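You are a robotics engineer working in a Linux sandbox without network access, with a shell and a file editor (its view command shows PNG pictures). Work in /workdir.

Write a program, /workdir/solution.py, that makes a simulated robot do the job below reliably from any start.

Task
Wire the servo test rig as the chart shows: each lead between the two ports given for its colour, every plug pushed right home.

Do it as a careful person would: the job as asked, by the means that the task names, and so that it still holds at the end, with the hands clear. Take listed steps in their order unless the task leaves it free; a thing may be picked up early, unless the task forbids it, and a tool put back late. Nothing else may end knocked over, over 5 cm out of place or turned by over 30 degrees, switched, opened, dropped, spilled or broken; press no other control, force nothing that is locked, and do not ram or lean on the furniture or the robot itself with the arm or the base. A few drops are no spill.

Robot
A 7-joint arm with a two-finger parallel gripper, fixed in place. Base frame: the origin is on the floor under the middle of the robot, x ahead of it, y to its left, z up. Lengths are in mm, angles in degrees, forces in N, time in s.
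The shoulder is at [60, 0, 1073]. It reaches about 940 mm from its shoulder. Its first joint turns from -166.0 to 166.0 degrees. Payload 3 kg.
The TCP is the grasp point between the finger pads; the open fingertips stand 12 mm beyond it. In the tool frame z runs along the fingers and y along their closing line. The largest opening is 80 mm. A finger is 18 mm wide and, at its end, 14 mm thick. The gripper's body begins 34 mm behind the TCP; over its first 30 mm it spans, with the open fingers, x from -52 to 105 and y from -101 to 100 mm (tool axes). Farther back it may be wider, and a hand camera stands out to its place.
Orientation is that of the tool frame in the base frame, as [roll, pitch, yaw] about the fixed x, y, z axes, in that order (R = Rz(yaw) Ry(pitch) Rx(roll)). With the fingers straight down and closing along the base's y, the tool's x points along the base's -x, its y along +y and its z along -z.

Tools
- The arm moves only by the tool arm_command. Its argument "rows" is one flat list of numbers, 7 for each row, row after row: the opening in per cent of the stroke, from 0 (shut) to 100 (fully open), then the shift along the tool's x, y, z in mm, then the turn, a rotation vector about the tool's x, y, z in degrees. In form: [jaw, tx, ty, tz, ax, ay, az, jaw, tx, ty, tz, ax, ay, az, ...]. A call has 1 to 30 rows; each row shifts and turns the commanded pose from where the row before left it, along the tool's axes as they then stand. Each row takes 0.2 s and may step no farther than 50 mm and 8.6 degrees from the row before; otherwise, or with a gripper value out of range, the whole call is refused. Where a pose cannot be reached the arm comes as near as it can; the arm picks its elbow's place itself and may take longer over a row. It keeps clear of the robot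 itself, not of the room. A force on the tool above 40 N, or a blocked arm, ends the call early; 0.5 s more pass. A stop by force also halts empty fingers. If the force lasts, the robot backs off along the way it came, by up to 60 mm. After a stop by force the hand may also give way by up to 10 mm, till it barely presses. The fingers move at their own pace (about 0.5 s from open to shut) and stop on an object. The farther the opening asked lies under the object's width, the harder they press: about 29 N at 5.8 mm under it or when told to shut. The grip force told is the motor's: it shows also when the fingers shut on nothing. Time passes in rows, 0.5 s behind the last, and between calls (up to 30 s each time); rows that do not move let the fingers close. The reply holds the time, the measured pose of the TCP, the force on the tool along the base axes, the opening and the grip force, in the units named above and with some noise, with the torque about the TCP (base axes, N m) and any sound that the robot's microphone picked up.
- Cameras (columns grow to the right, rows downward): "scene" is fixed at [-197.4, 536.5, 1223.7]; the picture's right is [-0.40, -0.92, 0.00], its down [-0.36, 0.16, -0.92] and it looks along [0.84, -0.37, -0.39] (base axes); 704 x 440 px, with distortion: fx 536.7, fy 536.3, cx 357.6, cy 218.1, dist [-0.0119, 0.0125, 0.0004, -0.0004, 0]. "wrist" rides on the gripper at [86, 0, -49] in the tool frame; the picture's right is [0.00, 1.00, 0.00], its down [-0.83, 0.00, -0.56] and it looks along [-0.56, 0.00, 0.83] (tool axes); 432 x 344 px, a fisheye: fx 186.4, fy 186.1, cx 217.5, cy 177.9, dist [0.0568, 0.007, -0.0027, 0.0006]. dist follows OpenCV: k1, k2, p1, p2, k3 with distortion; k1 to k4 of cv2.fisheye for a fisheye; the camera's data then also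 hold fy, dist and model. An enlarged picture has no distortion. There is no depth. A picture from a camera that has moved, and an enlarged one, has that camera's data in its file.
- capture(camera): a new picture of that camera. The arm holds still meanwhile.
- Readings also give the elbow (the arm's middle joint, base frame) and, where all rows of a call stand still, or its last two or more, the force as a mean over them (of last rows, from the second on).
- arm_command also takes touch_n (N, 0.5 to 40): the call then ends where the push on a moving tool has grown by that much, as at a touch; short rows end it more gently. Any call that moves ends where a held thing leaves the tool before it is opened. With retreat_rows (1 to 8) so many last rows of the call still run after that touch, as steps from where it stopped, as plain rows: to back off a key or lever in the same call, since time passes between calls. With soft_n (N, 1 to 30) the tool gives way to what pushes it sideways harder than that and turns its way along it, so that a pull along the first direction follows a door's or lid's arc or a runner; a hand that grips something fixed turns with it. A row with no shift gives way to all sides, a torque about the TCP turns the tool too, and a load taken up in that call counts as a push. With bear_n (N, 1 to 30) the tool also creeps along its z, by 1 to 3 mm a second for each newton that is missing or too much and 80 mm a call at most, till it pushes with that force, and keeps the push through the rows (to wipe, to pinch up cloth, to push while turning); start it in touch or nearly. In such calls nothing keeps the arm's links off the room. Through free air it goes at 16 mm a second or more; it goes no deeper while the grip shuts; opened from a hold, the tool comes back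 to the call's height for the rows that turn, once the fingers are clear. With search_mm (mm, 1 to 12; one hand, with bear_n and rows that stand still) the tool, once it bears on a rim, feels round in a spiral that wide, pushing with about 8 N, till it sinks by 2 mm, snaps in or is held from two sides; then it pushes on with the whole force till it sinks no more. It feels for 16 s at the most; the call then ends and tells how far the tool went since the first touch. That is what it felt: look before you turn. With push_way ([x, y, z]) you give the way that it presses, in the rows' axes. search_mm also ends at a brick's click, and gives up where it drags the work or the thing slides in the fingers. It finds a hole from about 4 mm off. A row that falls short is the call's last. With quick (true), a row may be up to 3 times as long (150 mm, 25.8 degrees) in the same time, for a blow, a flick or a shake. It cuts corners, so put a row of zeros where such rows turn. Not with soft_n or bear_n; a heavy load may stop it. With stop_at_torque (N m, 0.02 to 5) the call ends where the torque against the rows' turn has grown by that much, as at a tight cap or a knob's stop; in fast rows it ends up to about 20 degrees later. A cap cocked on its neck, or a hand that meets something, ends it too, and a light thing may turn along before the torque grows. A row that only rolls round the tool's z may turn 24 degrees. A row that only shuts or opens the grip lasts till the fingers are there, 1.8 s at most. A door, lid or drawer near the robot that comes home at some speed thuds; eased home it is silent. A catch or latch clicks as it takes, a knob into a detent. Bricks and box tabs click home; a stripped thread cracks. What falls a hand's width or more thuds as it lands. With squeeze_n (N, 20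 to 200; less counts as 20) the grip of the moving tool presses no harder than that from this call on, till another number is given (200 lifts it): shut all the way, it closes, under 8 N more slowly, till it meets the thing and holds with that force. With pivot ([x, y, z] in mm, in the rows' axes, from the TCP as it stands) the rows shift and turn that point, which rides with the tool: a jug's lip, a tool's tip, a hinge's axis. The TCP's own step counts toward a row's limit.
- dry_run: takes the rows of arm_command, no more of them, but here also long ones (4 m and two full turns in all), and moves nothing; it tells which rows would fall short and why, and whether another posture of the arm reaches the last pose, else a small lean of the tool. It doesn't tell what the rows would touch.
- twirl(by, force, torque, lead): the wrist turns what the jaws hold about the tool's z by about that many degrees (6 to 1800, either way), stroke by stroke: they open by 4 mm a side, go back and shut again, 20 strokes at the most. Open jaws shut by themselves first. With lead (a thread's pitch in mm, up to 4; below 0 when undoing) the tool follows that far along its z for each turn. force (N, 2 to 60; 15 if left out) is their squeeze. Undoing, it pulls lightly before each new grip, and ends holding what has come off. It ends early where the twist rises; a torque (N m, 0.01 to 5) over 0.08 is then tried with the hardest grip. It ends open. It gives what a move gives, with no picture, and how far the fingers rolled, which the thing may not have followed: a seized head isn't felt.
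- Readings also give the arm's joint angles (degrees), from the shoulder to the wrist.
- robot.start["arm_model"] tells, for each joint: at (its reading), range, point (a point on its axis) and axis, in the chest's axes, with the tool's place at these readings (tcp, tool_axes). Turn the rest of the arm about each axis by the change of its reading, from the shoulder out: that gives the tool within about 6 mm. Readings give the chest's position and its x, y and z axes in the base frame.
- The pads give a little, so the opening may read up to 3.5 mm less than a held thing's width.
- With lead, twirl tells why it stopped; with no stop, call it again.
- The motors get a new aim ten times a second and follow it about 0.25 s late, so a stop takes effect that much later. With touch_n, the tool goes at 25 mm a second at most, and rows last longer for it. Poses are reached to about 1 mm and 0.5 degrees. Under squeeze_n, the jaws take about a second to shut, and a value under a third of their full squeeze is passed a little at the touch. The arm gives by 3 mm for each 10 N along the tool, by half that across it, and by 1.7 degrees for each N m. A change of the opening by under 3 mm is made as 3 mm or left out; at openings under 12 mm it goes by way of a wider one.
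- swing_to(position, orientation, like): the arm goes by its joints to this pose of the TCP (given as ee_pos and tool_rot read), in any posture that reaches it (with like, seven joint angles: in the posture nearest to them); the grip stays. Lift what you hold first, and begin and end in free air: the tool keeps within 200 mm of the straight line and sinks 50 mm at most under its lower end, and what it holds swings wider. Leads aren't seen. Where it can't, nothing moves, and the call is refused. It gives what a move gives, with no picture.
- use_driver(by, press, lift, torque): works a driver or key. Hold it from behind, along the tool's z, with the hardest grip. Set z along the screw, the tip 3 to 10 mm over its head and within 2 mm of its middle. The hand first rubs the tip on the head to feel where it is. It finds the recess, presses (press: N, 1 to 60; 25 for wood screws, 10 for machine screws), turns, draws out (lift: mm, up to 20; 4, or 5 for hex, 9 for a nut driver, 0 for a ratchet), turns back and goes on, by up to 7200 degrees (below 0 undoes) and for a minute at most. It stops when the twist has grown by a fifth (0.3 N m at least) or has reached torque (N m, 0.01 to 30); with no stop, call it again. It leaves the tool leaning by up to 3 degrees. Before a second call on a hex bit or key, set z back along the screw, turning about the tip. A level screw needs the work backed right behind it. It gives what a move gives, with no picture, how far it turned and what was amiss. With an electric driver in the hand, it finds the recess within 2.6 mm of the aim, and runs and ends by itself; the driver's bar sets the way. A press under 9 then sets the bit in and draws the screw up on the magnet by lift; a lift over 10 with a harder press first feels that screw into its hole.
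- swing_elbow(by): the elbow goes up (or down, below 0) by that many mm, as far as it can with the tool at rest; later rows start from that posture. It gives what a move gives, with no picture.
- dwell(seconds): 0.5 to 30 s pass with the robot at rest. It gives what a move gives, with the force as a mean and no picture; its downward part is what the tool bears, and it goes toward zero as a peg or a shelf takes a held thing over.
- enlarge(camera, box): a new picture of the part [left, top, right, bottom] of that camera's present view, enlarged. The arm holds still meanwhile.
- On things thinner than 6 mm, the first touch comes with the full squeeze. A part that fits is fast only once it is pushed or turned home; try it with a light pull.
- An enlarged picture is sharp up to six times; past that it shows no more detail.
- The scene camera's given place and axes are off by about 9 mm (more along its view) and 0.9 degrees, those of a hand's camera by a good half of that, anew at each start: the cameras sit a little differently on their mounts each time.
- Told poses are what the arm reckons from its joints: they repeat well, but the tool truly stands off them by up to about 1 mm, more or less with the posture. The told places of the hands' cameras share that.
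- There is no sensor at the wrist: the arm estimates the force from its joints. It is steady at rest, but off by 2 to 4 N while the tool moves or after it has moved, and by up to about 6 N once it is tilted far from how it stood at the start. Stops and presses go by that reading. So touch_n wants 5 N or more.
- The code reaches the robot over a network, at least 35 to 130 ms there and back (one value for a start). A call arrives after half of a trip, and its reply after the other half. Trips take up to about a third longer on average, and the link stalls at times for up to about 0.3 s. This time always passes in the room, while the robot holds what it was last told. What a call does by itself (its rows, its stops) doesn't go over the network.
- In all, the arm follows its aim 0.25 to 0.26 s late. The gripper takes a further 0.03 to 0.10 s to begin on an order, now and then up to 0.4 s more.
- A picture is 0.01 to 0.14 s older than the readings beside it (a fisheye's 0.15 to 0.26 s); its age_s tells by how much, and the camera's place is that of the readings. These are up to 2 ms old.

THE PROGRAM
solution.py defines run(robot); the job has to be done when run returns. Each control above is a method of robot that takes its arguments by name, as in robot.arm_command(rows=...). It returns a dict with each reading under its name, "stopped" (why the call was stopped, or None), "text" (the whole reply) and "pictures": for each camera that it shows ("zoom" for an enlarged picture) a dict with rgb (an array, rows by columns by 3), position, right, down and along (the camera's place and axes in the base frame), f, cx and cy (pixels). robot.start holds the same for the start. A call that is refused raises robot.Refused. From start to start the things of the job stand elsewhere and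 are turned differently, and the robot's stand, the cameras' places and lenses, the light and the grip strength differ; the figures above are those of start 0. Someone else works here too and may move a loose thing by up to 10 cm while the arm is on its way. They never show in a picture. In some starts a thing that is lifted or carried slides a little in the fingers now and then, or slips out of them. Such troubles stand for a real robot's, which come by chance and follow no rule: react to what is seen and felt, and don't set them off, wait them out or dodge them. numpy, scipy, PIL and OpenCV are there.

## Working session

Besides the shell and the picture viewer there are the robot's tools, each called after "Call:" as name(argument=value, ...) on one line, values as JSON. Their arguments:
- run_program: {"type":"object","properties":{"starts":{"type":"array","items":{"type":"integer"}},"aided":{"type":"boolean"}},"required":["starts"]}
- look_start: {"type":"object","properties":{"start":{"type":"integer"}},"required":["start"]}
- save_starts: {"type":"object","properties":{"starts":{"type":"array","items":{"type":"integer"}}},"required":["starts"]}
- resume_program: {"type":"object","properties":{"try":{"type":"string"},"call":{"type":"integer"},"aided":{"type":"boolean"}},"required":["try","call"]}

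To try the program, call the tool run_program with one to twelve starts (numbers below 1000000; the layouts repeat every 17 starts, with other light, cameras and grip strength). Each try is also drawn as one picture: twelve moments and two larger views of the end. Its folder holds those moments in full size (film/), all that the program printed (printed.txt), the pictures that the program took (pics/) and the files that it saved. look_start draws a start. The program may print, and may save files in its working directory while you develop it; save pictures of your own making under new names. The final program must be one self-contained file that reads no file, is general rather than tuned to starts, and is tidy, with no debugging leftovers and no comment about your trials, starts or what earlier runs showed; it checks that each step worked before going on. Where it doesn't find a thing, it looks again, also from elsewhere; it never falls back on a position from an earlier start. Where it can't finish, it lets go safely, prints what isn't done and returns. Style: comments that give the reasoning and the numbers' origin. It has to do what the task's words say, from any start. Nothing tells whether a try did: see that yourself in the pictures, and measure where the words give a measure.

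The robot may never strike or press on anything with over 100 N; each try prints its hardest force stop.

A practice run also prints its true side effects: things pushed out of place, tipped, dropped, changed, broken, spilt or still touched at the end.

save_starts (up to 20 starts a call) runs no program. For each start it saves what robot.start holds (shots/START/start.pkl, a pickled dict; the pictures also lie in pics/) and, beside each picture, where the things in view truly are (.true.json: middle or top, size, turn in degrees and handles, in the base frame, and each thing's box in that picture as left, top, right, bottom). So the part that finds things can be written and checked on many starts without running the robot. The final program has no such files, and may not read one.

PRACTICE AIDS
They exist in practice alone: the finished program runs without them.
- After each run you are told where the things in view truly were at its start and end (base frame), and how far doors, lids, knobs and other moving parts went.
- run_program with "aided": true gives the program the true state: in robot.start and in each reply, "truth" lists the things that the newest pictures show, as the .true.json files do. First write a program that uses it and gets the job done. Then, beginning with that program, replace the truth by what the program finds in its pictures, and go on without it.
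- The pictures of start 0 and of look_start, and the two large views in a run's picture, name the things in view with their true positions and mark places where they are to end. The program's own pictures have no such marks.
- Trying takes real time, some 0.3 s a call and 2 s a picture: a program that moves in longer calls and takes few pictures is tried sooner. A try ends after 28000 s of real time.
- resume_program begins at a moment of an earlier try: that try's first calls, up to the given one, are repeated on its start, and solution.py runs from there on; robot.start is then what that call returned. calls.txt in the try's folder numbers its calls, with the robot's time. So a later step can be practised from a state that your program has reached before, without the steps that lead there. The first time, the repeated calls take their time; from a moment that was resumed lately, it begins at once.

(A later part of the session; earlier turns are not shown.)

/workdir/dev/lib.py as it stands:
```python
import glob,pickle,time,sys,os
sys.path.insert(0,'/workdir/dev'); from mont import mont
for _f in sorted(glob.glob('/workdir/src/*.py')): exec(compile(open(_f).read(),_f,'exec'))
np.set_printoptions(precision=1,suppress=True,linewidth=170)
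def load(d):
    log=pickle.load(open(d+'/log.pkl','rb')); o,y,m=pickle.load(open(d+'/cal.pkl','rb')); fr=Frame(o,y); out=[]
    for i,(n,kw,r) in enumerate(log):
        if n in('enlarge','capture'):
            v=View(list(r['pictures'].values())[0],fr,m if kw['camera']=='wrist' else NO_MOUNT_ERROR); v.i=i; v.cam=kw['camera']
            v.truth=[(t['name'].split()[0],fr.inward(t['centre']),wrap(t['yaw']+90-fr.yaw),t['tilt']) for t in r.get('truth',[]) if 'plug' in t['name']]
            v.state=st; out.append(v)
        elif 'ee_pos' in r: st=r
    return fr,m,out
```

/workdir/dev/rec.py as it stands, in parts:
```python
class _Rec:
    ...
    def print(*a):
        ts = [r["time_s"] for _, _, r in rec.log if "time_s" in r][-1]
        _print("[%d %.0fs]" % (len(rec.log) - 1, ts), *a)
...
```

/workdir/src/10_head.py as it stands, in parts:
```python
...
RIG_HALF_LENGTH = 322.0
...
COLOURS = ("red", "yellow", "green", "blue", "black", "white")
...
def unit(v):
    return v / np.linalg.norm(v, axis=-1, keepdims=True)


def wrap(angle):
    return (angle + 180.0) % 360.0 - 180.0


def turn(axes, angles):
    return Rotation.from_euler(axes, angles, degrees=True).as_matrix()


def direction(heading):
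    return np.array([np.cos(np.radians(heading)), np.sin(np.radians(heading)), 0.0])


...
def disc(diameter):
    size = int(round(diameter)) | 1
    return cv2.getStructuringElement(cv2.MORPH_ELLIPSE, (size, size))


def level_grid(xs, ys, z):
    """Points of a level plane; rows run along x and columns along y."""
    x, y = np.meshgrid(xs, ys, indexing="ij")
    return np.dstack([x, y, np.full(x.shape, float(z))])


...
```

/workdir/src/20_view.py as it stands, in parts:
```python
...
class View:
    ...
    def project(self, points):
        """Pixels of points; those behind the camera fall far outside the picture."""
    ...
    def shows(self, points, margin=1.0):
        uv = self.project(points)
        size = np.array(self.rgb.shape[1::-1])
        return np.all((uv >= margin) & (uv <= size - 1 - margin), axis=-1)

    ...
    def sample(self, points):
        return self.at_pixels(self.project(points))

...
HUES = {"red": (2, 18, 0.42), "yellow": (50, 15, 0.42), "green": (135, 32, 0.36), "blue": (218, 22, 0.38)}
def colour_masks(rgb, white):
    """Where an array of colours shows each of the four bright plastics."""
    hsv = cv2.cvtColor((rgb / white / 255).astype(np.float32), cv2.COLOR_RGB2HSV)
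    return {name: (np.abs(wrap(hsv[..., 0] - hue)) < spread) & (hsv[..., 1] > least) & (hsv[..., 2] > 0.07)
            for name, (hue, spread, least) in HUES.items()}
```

View /workdir/v/a.png

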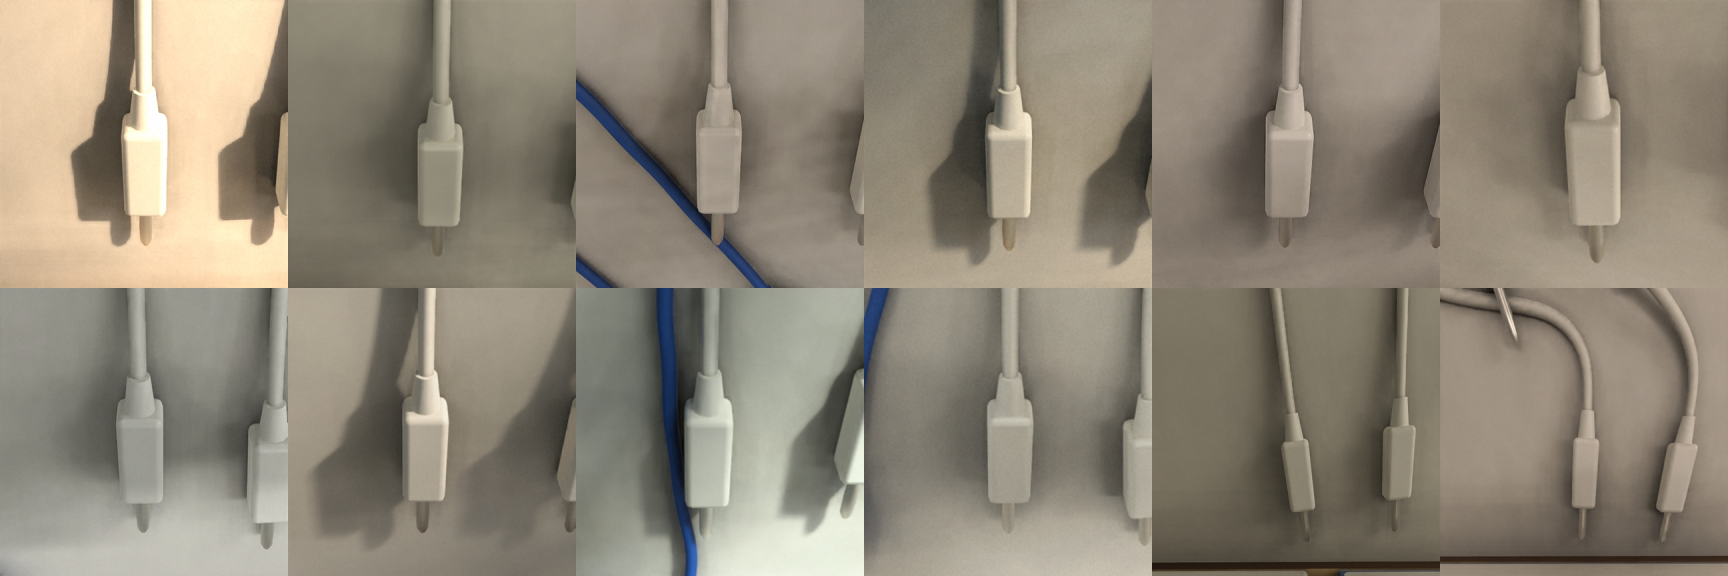

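View /workdir/v/b.png

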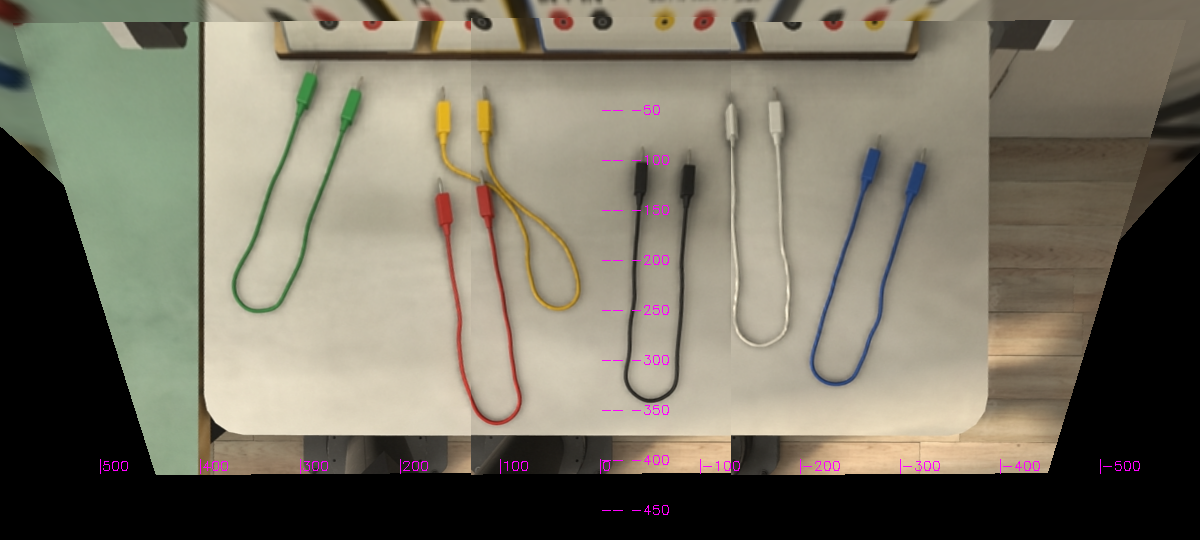

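```bash
cd /workdir; cat > src/50_plug.py <<'EOF'
# ------------------------------------------------------------ seeing plugs

# A plug's pose is [x, y, z, heading, pitch, roll]: the middle of its square body
# and where its pin points. Its shape along that axis was measured in pictures.
BODY = np.array([14.8, 6.0, 6.0])        # half sizes
BODY_ROUNDING = 1.2
PIN_TIP, PIN_RADIUS = 32.3, 2.0
BOOT_END = -24.7
CABLE_RADIUS = 1.8
STIFF_END = -34.0                        # the cable leaves straight up to here


def plug_axes(plugs):
    return turn("ZYX", np.asarray(plugs)[..., 3:] * [1, -1, 1])


def on_axis(plug, along):
    return plug[:3] + np.multiply.outer(along, plug_axes(plug)[:, 0])


def round_radius(x):
    """The radius of the cable, the tapered boot and the pin along the plug."""
    return np.interp(x, [BOOT_END - 0.1, BOOT_END, -BODY[0], BODY[0], PIN_TIP - 4, PIN_TIP],
                     [CABLE_RADIUS, 2.8, 4.1, PIN_RADIUS, PIN_RADIUS, 0.7])


def box_distance(points, half):
    return np.linalg.norm(np.maximum(np.abs(points) - half, 0), axis=-1)


def plug_distance(points):
    """How far points (in the plug's own axes) lie outside the plug."""
    x = points[..., 0]
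    aside = np.maximum(np.hypot(points[..., 1], points[..., 2]) - round_radius(x), 0)
    return np.minimum(box_distance(points, BODY - BODY_ROUNDING) - BODY_ROUNDING,
                      np.hypot(aside, x - np.clip(x, STIFF_END, PIN_TIP)))


def body_edges():
    """Points along the twelve edges inside the body's rounding, with each edge's
    direction and the corner it faces."""
    rows = []
    for axis, count in enumerate((9, 7, 7)):
        along = np.eye(3)[axis]
        for signs in itertools.product((-1, 1), repeat=2):
            corner = np.insert(signs, axis, 0)
            rows += [((corner + t * along) * (BODY - BODY_ROUNDING), along, corner)
                     for t in np.linspace(-1, 1, count)]
    return np.moveaxis(np.array(rows), 1, 0)


EDGE_POINTS, EDGE_ALONG, EDGE_CORNER = body_edges()
ROUND_STATIONS = np.array([-16.0, -18.0, -20.0, -22.0, -24.0, -26.0, -29.0, -32.0])


def outline(eye):
    """The plug's outline as seen from `eye`: points and outward normals, in the
    plug's axes. The pin is left out, because it mirrors what is around it."""
    normals = unit(np.cross(EDGE_ALONG, eye - EDGE_POINTS))
    normals *= np.sign((normals * EDGE_CORNER).sum(1, keepdims=True))
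    rim = (normals * EDGE_CORNER).min(1) >= 0
    side = unit(np.cross([1.0, 0, 0], eye))
    sides = np.repeat([side, -side], len(ROUND_STATIONS), axis=0)
    x = np.tile(ROUND_STATIONS, 2)[:, None]
    points = np.r_[(EDGE_POINTS + BODY_ROUNDING * normals)[rim], x * [1, 0, 0] + round_radius(x) * sides]
    normals = np.r_[normals[rim], sides]
    beside = points + 0.6 * normals
    rays = beside[:, None] + np.arange(-36, 37, 2.0)[:, None] * unit(beside - eye)[:, None]
    free = plug_distance(rays).min(1) > 0.1
    return points[free], normals[free]


def plastic_image(view, colour):
    """A picture that is high on one kind of plastic, scaled so that a step of 1
    is a weak but clear edge."""
    rgb = (view.rgb / view.white()).astype(np.float32)
    if colour == "white":
        # Only its shadow sets white plastic off from the table: by 5 to 30 per cent.
        return np.log(rgb.min(2) + 12) / 0.05
    if colour == "black":
        return -np.log(rgb.max(2) + 1.5 * np.ptp(rgb, axis=2) + 40) / 0.13
    hue = cv2.cvtColor(cv2.GaussianBlur(rgb, (0, 0), 0.8) / 255, cv2.COLOR_RGB2HSV)[..., 0]
    middle, spread, _ = HUES[colour]
    gate = np.clip(2.5 - 1.5 * np.abs(wrap(hue - middle)) / spread, 0, 1)
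    return gate * np.ptp(rgb, axis=2) / (cv2.blur(rgb.max(2), (61, 61)) + 10) / 0.09


class Evidence:
    """What one picture says about plugs of one colour."""

    def __init__(self, view, colour, hides=None):
        self.view, self.colour = view, colour
        self.image = plastic_image(view, colour).astype(np.float32)
        self.hides = hides               # tells which points the fingers cover
        self.blurred = {}

    def read(self, image, points):
        uv = np.clip(self.view.project(points), -10, 1e4).astype(np.float32)
        return cv2.remap(image, uv[..., 0], uv[..., 1], cv2.INTER_LINEAR, borderMode=cv2.BORDER_REPLICATE)

    def score(self, plugs, width):
        """For each of several like poses, how well (0 to 1) its outline lies on
        edges `width` mm wide with the plastic inside."""
        axes = plug_axes(plugs)
        eye = (self.view.place - plugs[0, :3]) @ axes[0]
        points, normals = outline(eye)
        if self.hides:
            seen = ~self.hides(plugs[0, :3] + points @ axes[0].T)
            points, normals = points[seen], normals[seen]
        if len(points) < 6:
            return np.zeros(len(plugs))
        scale = self.view.focal[0] / np.linalg.norm(eye)
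        pixels = max(round(2 * width * scale), 2) / 2
        if pixels not in self.blurred:
            self.blurred[pixels] = cv2.GaussianBlur(self.image, (0, 0), 0.7 * pixels)
        step = normals * pixels / scale
        inside, outside = (self.read(self.blurred[pixels], plugs[:, None, :3] + p @ axes.transpose(0, 2, 1))
                           for p in (points - step, points + step))
        rise = inside - outside
        if self.hides and self.colour in ("black", "white"):
            # Between the fingers, what lies behind may be lighter or darker.
            rise = np.maximum(rise, -0.5 * rise)
        return np.maximum(rise / (np.abs(rise) + 1), -0.2).mean(1)


def fit_plug(evidence, plug, spread, widths, doubt):
    """Refines a pose by the cross-entropy method, from wide edges to sharp ones.
    `spread` holds the ways it may vary, one to a row; `doubt` prices odd poses."""
    random = np.random.default_rng(0)
    mean, cov = np.zeros(len(spread)), np.eye(len(spread))
    for width in widths:
        tries = mean + random.standard_normal((40 * len(spread), len(spread))) @ np.linalg.cholesky(cov).T
        tries[0] = mean
        plugs = plug + tries @ spread
        merit = np.mean([e.score(plugs, width) for e in evidence], axis=0) - doubt(plugs)
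        best = tries[np.argsort(-merit)[:len(tries) // 8]]
        cov = 0.25 * cov + 0.75 * (best - mean).T @ (best - mean) / len(best)
        mean = best.mean(0)
    plug = plug + mean @ spread
    return plug, float(np.mean([e.score(plug[None], widths[-1]) for e in evidence]) - doubt(plug[None])[0])


def lying_doubt(plugs):
    """A loose plug mostly lies flat, and never in the table."""
    lowest = plugs[:, 2] - np.abs(plug_axes(plugs)[:, 2]) @ BODY
    return (0.03 * np.maximum(-1.5 - lowest, 0) + 0.008 * np.log1p((plugs[:, 4:] / 5) ** 2).sum(1)
            + 0.004 * np.log1p((lowest / 3) ** 2))


def thick_spots(evidence, xs, ys, heights, most):
    """Places where all pictures show a patch of the plastic as thick as a plug's body."""
    layers = []
    for z in heights:
        grid, maps = level_grid(xs, ys, z), []
        for e in evidence:
            flat = cv2.GaussianBlur(e.read(e.image, grid), (0, 0), 0.7)
            # A disc of 8 fits into the body but not the cable; one of 29 not even into two bodies.
            thick = cv2.morphologyEx(flat, cv2.MORPH_OPEN, disc(8))
            ground = cv2.morphologyEx(thick, cv2.MORPH_OPEN, disc(29))
            maps.append((thick - ground) * e.view.shows(grid, 3))
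        off_rig = (grid[..., 0] < -4) | (np.abs(grid[..., 1]) > RIG_HALF_LENGTH + 4)
        layers.append(cv2.GaussianBlur(np.min(maps, axis=0) * off_rig, (0, 0), 5.0))
    strength, level = np.max(layers, axis=0), np.argmax(layers, axis=0)
    peaks = np.argwhere((strength == ndimage.maximum_filter(strength, 13)) & (strength > 0.15))
    peaks = sorted(peaks, key=lambda p: -strength[tuple(p)])[:most]
    return [np.array([xs[i], ys[j], heights[level[i, j]]]) for i, j in peaks]


def plugs_at(evidence, spot):
    """The few best plug poses round a spot, with their scores."""
    stereo = len(evidence) > 1
    shifts = np.array(sorted(itertools.product(np.arange(-10, 11, 2.5), np.arange(-8, 9, 2.0), [0]),
                             key=np.linalg.norm))
    rough = []
    for heading in range(-180, 180, 12):
        plugs = np.c_[spot + shifts @ turn("z", heading).T, np.tile([heading, 0, 0], (len(shifts), 1))]
        merit = np.mean([e.score(plugs, 1.6) for e in evidence], axis=0)
        rough.append((merit.max(), plugs[merit.argmax()]))
    rough.sort(key=lambda r: -r[0])
    spread = np.diag([2.0, 2.0, 3.0, 6.0, 7.0, 10.0])[slice(6) if stereo else [0, 1, 3]]
    widths = (1.6, 1.6, 1.6, 1.0, 1.0, 0.7, 0.7, 0.5, 0.5) if stereo else (1.6, 1.6, 1.0, 1.0)
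    return [fit_plug(evidence, plug, spread, widths, lying_doubt)
            for merit, plug in rough[:3] if merit > max(0.25, 0.8 * rough[0][0])]


def colour_of(view, plug):
    """The colour of the plastic where the plug's body should be."""
    inner = level_grid(np.linspace(-11, 11, 9), [-3, 0, 3], 0) @ plug_axes(plug).T + plug[:3]
    rgb, white = np.median(view.sample(inner), axis=(0, 1), keepdims=True), view.white()
    for name, mask in colour_masks(rgb, white).items():
        if mask.all():
            return name
    around = view.sample(level_grid(np.arange(-40, 41, 5), np.arange(-40, 41, 5), 0) + plug[:3])
    return "black" if rgb.mean() < 0.6 * np.median(around.mean(2)) else "white"


def find_plugs(views, colour, xs, ys, heights=(BODY[2],), most=8):
    """Loose plugs of one colour in a part of the table: (pose, score), best first."""
    evidence = [Evidence(view, colour) for view in views]
    fits = [fit for spot in thick_spots(evidence, xs, ys, heights, most) for fit in plugs_at(evidence, spot)]
    return distinct([f for f in fits if any(colour_of(view, f[0]) == colour for view in views)])


def distinct(fits):
    """Drops each fit that overlaps a better one."""
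    kept, along = [], np.linspace(-12, 12, 7)
    for plug, score in sorted(fits, key=lambda f: -f[1]):
        if all(np.linalg.norm(on_axis(plug, along)[:, None] - on_axis(other, along), axis=2).min() > 9
               for other, _ in kept):
            kept.append((plug, score))
    return kept


EOF
cat > dev/t3.py <<'EOF'
import sys; sys.path.insert(0,'/workdir/dev')
from lib import *
from multiprocessing import Pool
def one(d):
    cv2.setNumThreads(1)
    fr,m,vs=load(d); out=[]
    tr={(c,tuple(p.round())):(c,p-4.2*direction(h),h) for v in vs for c,p,h,t in v.truth}.values()
    t0=time.time()
    for c in COLOURS:
        f=distinct([x for v,y in zip(vs[6:9],(-270,0,270)) for x in find_plugs([v],c,np.arange(-380,20.),np.arange(y-190,y+190.))])
        T=[t for t in tr if t[0]==c]; hit=0
        for p,s in f:
            e=[(np.linalg.norm(p[:2]-t[1][:2]),abs(wrap(p[3]-t[2]))) for t in T]
            ok=e and min(e)[0]<6; hit+=bool(ok)
            out.append((d[-7:],c,'T' if ok else ('?' if len(T)<2 else 'F'),s,min(e) if e else None,p))
        if hit<len(T): print('MISS',d,c,[t[1] for t in T],f[:3])
    print(round(time.time()-t0,1),end=' ')
    return out
R=sum(Pool(2).map(one,sorted(glob.glob('/workdir/runs/005_*'))),[])
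print()
for c in COLOURS:
    t=[r for r in R if r[1]==c and r[2]=='T']; f=sorted([r for r in R if r[1]==c and r[2]=='F'],key=lambda r:-r[3])
    print(c,len(t),'true',np.sort([r[3] for r in t])[:4].round(2).tolist(),'err',np.max([r[4] for r in t],0) if t else 0,'false',[(r[0],round(r[3],2),r[5][:2].round().tolist()) for r in f[:4]])
EOF
export OMP_NUM_THREADS=1 OPENBLAS_NUM_THREADS=1; python3 dev/t3.py
```

```text
MISS /workdir/runs/005_start11 white [array([-125.9, -154.7,    6.3]), array([-131. , -200.7,    6.3])] [(array([-129.5, -200.7,    6. ,   -6.2,    0. ,    0. ]), 0.838419497013092), (array([-190.9,  146.4,    6. ,   -1.5,    0. ,    0. ]), 0.7598698735237122), (array([-161.9,  173.4,    6. , -170.6,    0. ,    0. ]), 0.740296483039856)]
6.9 6.8 MISS /workdir/runs/005_start16 white [array([-60.6, -84.6,   5.8]), array([ -75.4, -127.8,    5.8])] [(array([-253. ,   47.6,    6. ,  172. ,    0. ,    0. ]), 0.8058556318283081), (array([-61.2, -84.3,   6. , -18.7,   0. ,   0. ]), 0.7775429487228394), (array([-261.4,    2.9,    6. ,   -9.6,    0. ,    0. ]), 0.6896553039550781)]
6.8 7.1 MISS /workdir/runs/005_start29 white [array([-136.7, -135. ,    6. ]), array([-143.9, -177.5,    6. ])] [(array([-144.5, -177. ,    6. ,  -22.2,    0. ,    0. ]), 0.8058993220329285), (array([-194.6,   96.6,    6. ,   -2.1,    0. ,    0. ]), 0.7343597412109375), (array([-253.1,  101. ,    6. ,  171.6,    0. ,    0. ]), 0.6897362470626831)]
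7.8 MISS /workdir/runs/005_start4 white [array([-102. , -120.4,    5.6]), array([-110.5, -159.4,    5.6])] [(array([-109.5, -158.4,    6. ,   -2.2,    0. ,    0. ]), 0.7909584045410156), (array([-253.8,  121.2,    6. , -187.8,    0. ,    0. ]), 0.701746940612793), (array([-157.3,   86.9,    6. ,  152.9,    0. ,    0. ]), 0.6685630083084106)]
7.3 MISS /workdir/runs/005_start0 white [array([ -67.6, -141.6,    6.3]), array([ -69.7, -185.8,    6.3])] [(array([ -69.4, -184.3,    6. ,   -3.9,    0. ,    0. ]), 0.7173618078231812), (array([ -70.3, -400.5,    6. ,   96.4,    0. ,    0. ]), 0.6946977376937866), (array([-150.2, -131.7,    6. ,    2. ,    0. ,    0. ]), 0.6603564023971558)]
7.4 6.8 MISS /workdir/runs/005_start23 white [array([-144.3, -141.8,    5.2]), array([-156.3, -177.5,    5.2])] [(array([-284.6,  195.3,    6. , -164.5,    0. ,    0. ]), 0.64518141746521), (array([-232.9, -127.3,    6. ,    6.9,    0. ,    0. ]), 0.627686083316803), (array([-80. , 121.9,   6. ,   6.4,   0. ,   0. ]), 0.6020987033843994)]
7.1 7.2 7.0 6.3 
red 24 true [0.75, 0.75, 0.76, 0.76] err [2.4 1.8] false [('_start5', 0.54, [-381.0, 137.0]), ('start16', 0.51, [-370.0, 9.0]), ('_start0', 0.5, [-175.0, 192.0]), ('_start0', 0.47, [-159.0, 148.0])]
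yellow 24 true [0.74, 0.75, 0.76, 0.76] err [2.4 1.7] false [('start10', 0.64, [-143.0, 87.0]), ('_start2', 0.52, [-239.0, 184.0]), ('start16', 0.48, [-113.0, 161.0]), ('start15', 0.48, [-178.0, 58.0])]
green 24 true [0.61, 0.61, 0.63, 0.63] err [2.5 1.8] false [('start25', 0.35, [-246.0, 396.0])]
blue 0 true [] err 0 false []
black 24 true [0.7, 0.7, 0.73, 0.73] err [2.2 2.8] false [('_start0', 0.67, [-150.0, -123.0]), ('_start0', 0.64, [-108.0, -3.0]), ('_start4', 0.63, [-157.0, 64.0]), ('start23', 0.59, [-380.0, 130.0])]
white 17 true [0.72, 0.78, 0.79, 0.81] err [2.6 1.7] false [('start16', 0.81, [-253.0, 48.0]), ('_start5', 0.77, [-208.0, 99.0]), ('start11', 0.76, [-191.0, 146.0]), ('start25', 0.76, [-109.0, -376.0])]
```

```bash
cd /workdir && ls && ls src dev runs
```

```text
dev
pics
runs
shots
solution.py
src
start0
v
dev:
ba.py
base.py
cams3.pkl
e1.py
e2.py
lib.py
m1.py
mont.py
rec.py
t1.py
t2.py
t3.py

runs:
002_start3
003_start3
004_start3
005_start0
005_start10
005_start11
005_start15
005_start16
005_start2
005_start23
005_start25
005_start29
005_start4
005_start5
005_start7

src:
10_head.py
20_view.py
30_arm.py
40_rig.py
50_plug.py
```

```bash
cd /workdir && cat src/10_head.py src/20_view.py src/30_arm.py
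```

```text
"""Wire the servo test rig as its chart shows.

The program finds the rig, calibrates the hand camera on the row of sockets,
reads the chart, and then takes the plugs one by one from above by their
square bodies and pushes each into its socket till it snaps home.

Nearly everything is worked out in the rig's frame: the origin is on the table
under the middle of the socket row, x points into the rig's face (so the leads
lie at x < 0), y to the left and z up. Units are mm, degrees, N and s.
"""
import itertools

import cv2
import numpy as np
from scipy import ndimage
from scipy.optimize import least_squares
from scipy.spatial.transform import Rotation

# The rig, as measured by triangulation. Sockets are listed from left to right.
PORT_NAMES = ("SUPPLY -", "SUPPLY +", "METER A", "METER COM", "IN +", "IN -",
              "OUT S", "OUT +", "OUT -", "SERVO -", "SERVO +", "SERVO S")
PORT_RINGS = ("black", "red", "red", "black", "red", "black",
              "yellow", "red", "black", "black", "red", "yellow")
PORT_Y = 269.0 - np.array([0, 38, 127, 165, 236, 270, 324, 358, 392, 466, 502, 538])
PORT_Z = 43.0
PORTS = np.c_[np.zeros(12), PORT_Y, np.full(12, PORT_Z)]
RING_RADIUS = 8.5
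BOX_TOP = 78.0
RIG_HALF_LENGTH = 322.0
BLUE_TOP = np.array([50.0, -46.0])       # middle of the pulse box's lid, 205 x 100
YELLOW_TOP = np.array([50.0, 123.0])     # middle of the meter's lid, 100 x 100

COLOURS = ("red", "yellow", "green", "blue", "black", "white")

# The hand, from the robot's data sheet.
STROKE = 80.0
FINGERTIP = 12.0                         # fingertips beyond the TCP
SHOULDER_HEIGHT = 333.0                  # over the arm's foot, which is level with the table


class GiveUp(Exception):
    """The job cannot go on; the message says why."""


def unit(v):
    return v / np.linalg.norm(v, axis=-1, keepdims=True)


def wrap(angle):
    return (angle + 180.0) % 360.0 - 180.0


def turn(axes, angles):
    return Rotation.from_euler(axes, angles, degrees=True).as_matrix()


def direction(heading):
    return np.array([np.cos(np.radians(heading)), np.sin(np.radians(heading)), 0.0])


def bearing(v):
    return np.degrees(np.arctan2(v[1], v[0]))


def disc(diameter):
    size = int(round(diameter)) | 1
    return cv2.getStructuringElement(cv2.MORPH_ELLIPSE, (size, size))


def level_grid(xs, ys, z):
    """Points of a level plane; rows run along x and columns along y."""
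    x, y = np.meshgrid(xs, ys, indexing="ij")
    return np.dstack([x, y, np.full(x.shape, float(z))])


class Frame:
    """An upright frame, given by its origin and yaw in the base frame."""

    def __init__(self, origin=(0.0, 0.0, 0.0), yaw=0.0):
        self.origin, self.yaw, self.axes = np.array(origin, float), yaw, turn("z", yaw)

    def inward(self, points):
        return (np.asarray(points, float) - self.origin) @ self.axes

    def outward(self, points):
        return np.asarray(points, float) @ self.axes.T + self.origin

    def moved(self, shift, yaw):
        return Frame(self.outward(shift), self.yaw + yaw)


# ---------------------------------------------------------------- pictures

NO_MOUNT_ERROR = np.zeros(7)


class View:
    """A picture with its camera, placed in a frame.

    `mount` corrects the told camera: a shift (mm) and a turn (degrees) in the
    camera's own axes, and a change of focal length (per cent).
    """

    def __init__(self, picture, frame, mount=NO_MOUNT_ERROR):
        self.picture, self.rgb = picture, picture["rgb"]
        u, _, vt = np.linalg.svd(np.array([picture[k] for k in ("right", "down", "along")], float).T)
        axes = frame.axes.T @ u @ vt
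        self.place = frame.inward(picture["position"]) + axes @ mount[:3]
        self.axes = axes @ Rotation.from_rotvec(mount[3:6], degrees=True).as_matrix()
        self.focal = np.array([picture["f"], picture.get("fy", picture["f"])]) * (1 + mount[6] / 100)
        self.centre = np.array([picture["cx"], picture["cy"]])

    def project(self, points):
        """Pixels of points; those behind the camera fall far outside the picture."""
        q = (np.asarray(points, float) - self.place) @ self.axes
        xy = q[..., :2] / np.maximum(q[..., 2:], 1e-3)
        model, k = self.picture.get("model"), self.picture.get("dist")
        if model is not None:
            r = np.maximum(np.linalg.norm(xy, axis=-1, keepdims=True), 1e-9)
            if model == "fisheye":
                t = np.arctan(r)
                xy = xy * t / r * np.polyval([k[3], k[2], k[1], k[0], 1.0], t * t)
            else:
                xy = xy * np.polyval([k[1], k[0], 1.0], np.minimum(r * r, 1.5))
        return np.where(q[..., 2:] > 1.0, xy * self.focal + self.centre, -1e4)

    def shows(self, points, margin=1.0):
        uv = self.project(points)
        size = np.array(self.rgb.shape[1::-1])
        return np.all((uv >= margin) & (uv <= size - 1 - margin), axis=-1)

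    def at_pixels(self, uv):
        """Interpolated colours at a two-dimensional array of pixels."""
        uv = np.clip(uv, -10, 1e4).astype(np.float32)
        return cv2.remap(self.rgb.astype(np.float32), uv[..., 0], uv[..., 1],
                         cv2.INTER_LINEAR, borderMode=cv2.BORDER_REPLICATE)

    def sample(self, points):
        return self.at_pixels(self.project(points))

    def white(self):
        """The picture's colour cast: table, panels and walls are all near grey."""
        rgb = self.rgb[::3, ::3].reshape(-1, 3).astype(float)
        top = rgb.max(1)
        grey = rgb[(rgb.min(1) > 0.62 * top) & (top > 40) & (top < 250)]
        if len(grey) < 50:
            return np.ones(3)
        return np.median(grey / grey.mean(1, keepdims=True), axis=0)


# Hue (degrees), its tolerance, and the least saturation of each plastic.
HUES = {"red": (2, 18, 0.42), "yellow": (50, 15, 0.42), "green": (135, 32, 0.36), "blue": (218, 22, 0.38)}


def colour_masks(rgb, white):
    """Where an array of colours shows each of the four bright plastics."""
    hsv = cv2.cvtColor((rgb / white / 255).astype(np.float32), cv2.COLOR_RGB2HSV)
    return {name: (np.abs(wrap(hsv[..., 0] - hue)) < spread) & (hsv[..., 1] > least) & (hsv[..., 2] > 0.07)
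            for name, (hue, spread, least) in HUES.items()}


# --------------------------------------------------------------------- arm

ROW_TIME = 0.2
ROW_TURN = 8.0                           # a row may turn 8.6 degrees
ROWS_PER_CALL = 30
# From the arm's model: the wrist's centre lies 207 behind the TCP and 88 beside
# the tool's axis, and gets 719 from the shoulder with the elbow straight.
WRIST_BACK, WRIST_ASIDE, MOST_STRETCH = 207.0, 88.0, 702.0


def pose(place, heading=0.0, tilt=0.0):
    """A hand pose. The fingers point down and close across `heading`, with the
    camera behind them; `tilt` leans the hand back, toward the camera's side."""
    return np.array([*place, heading, tilt], float)


def tool_axes(hand):
    return turn("ZY", [hand[3], 180.0 - hand[4]])


class Arm:
    """Moves, readings and pictures, all in one working frame."""

    def __init__(self, robot):
        self.robot = robot
        self.frame, self.mount = Frame(), NO_MOUNT_ERROR
        self.reply = robot.start
        self.gap = robot.start["opening"]
        self.shoulder_in_base = np.add(robot.start["chest position"], robot.start["arm_model"]["point"][0])
        self.aim = self.measured()
        self.lens = robot.start["pictures"]["wrist"]
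        camera = View(self.lens, self.frame)
        self.camera_place = (camera.place - self.place) @ self.axes
        self.camera_axes = self.axes.T @ camera.axes

    def measured(self):
        return np.array(self.reply["ee_pos"], float), turn("xyz", self.reply["tool_rot"])

    @property
    def place(self):
        return self.frame.inward(self.reply["ee_pos"])

    @property
    def axes(self):
        return self.frame.axes.T @ self.measured()[1]

    @property
    def force(self):
        return np.array(self.reply.get("mean force", self.reply["force"])) @ self.frame.axes

    @property
    def opening(self):
        return self.reply["opening"]

    @property
    def shoulder(self):
        return self.frame.inward(self.shoulder_in_base)

    @property
    def hand(self):
        """The commanded pose."""
        place, axes = self.frame.inward(self.aim[0]), self.frame.axes.T @ self.aim[1]
        tilt = np.degrees(np.arctan2(-axes[2, 0], -axes[2, 2]))
        return pose(place, self.unwound(place, bearing(axes[:, 1]) - 90.0), tilt)

    def unwound(self, place, heading):
        """The heading counted so that the last joint (-209 to 119, so centred
        45 degrees off the line from the shoulder) gets there inside its range."""
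        middle = bearing(place - self.shoulder) + 45.0
        return middle + wrap(heading - middle)

    def stretch(self, hand):
        """How far the wrist's centre is from the shoulder in this pose."""
        along = tool_axes(hand)[:, 2]
        to_wrist = hand[:3] - WRIST_BACK * along - self.shoulder
        return np.hypot(to_wrist @ along, np.linalg.norm(np.cross(to_wrist, along)) - WRIST_ASIDE)

    def viewpoint(self, camera, heading=0.0, tilt=0.0):
        """The hand pose that puts the camera at this place, or as near as the arm reaches."""
        hand = pose(camera, heading, tilt)
        hand[:3] -= tool_axes(hand) @ (self.camera_place + self.camera_axes @ self.mount[:3])
        while self.stretch(hand) > MOST_STRETCH:
            hand[:3] += 3.0 * direction(bearing(self.shoulder - hand[:3]))
        return hand

    def send(self, rows, **options):
        """Runs rows; false if they were stopped."""
        for first in range(0, len(rows), ROWS_PER_CALL):
            part = np.array(rows[first:first + ROWS_PER_CALL], float)
            self.reply = self.robot.arm_command(rows=part.ravel().tolist(), **options)
            place, axes = self.aim
            for row in part:
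                place = place + axes @ row[1:4]
                axes = axes @ Rotation.from_rotvec(row[4:], degrees=True).as_matrix()
            self.aim = place, axes
            # After a stop or a call that gives way, rows count from where the tool got to.
            if self.reply["stopped"] or "bear_n" in options or "commanded pose" in self.reply["text"]:
                self.aim = self.measured()
            if self.reply["stopped"]:
                return False
        return True

    def still(self, count):
        return [[100.0 * self.gap / STROKE, 0, 0, 0, 0, 0, 0]] * count

    def go(self, *hands, speed=200.0, gap=None, settle=0, **options):
        """Goes through the poses on straight lines; true if it got to the last."""
        if gap is not None:
            self.gap = gap
        rows, last = [], self.hand
        place, axes = last[:3], self.frame.axes.T @ self.aim[1]
        for hand in hands:
            hand = pose(hand[:3], self.unwound(hand[:3], hand[3]), hand[4])
            steps = max(np.linalg.norm(hand[:3] - last[:3]) / (speed * ROW_TIME),
                        (np.linalg.norm(hand[3:] - last[3:]) + abs(np.degrees(axes[2, 1]))) / ROW_TURN, 1)
            for between in np.linspace(last, hand, int(np.ceil(steps)) + 1)[1:]:
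                next_axes = tool_axes(between)
                spin = Rotation.from_matrix(axes.T @ next_axes).as_rotvec(degrees=True)
                rows.append([100.0 * self.gap / STROKE, *((between[:3] - place) @ axes), *spin])
                place, axes = between[:3], next_axes
            last = hand
        return self.send(rows + self.still(settle), **options) and np.linalg.norm(self.place - place) < 6.0

    def grip(self, gap):
        self.gap = gap
        self.send(self.still(1))

    def capture(self, camera="wrist"):
        picture = self.robot.capture(camera=camera)["pictures"][camera]
        return View(picture, self.frame, self.mount if camera == "wrist" else NO_MOUNT_ERROR)

    def zoom(self, points):
        """An enlarged picture from the hand camera that takes in these points."""
        axes = self.axes @ self.camera_axes
        lens = dict(self.lens, position=self.place + self.axes @ self.camera_place,
                    right=axes[:, 0], down=axes[:, 1], along=axes[:, 2])
        uv = View(lens, Frame(), self.mount).project(np.reshape(points, (-1, 3)))
        size = np.array(self.lens["rgb"].shape[1::-1])
        # A box under a sixth of the picture's width would show no more detail.
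        half = np.clip((uv.max(0) - uv.min(0)) / 2, size[0] / 12, size / 2)
        middle = np.clip((uv.max(0) + uv.min(0)) / 2, half, size - half)
        box = np.round([*(middle - half), *(middle + half)]).astype(int).tolist()
        return View(self.robot.enlarge(camera="wrist", box=box)["pictures"]["zoom"], self.frame, self.mount)
```

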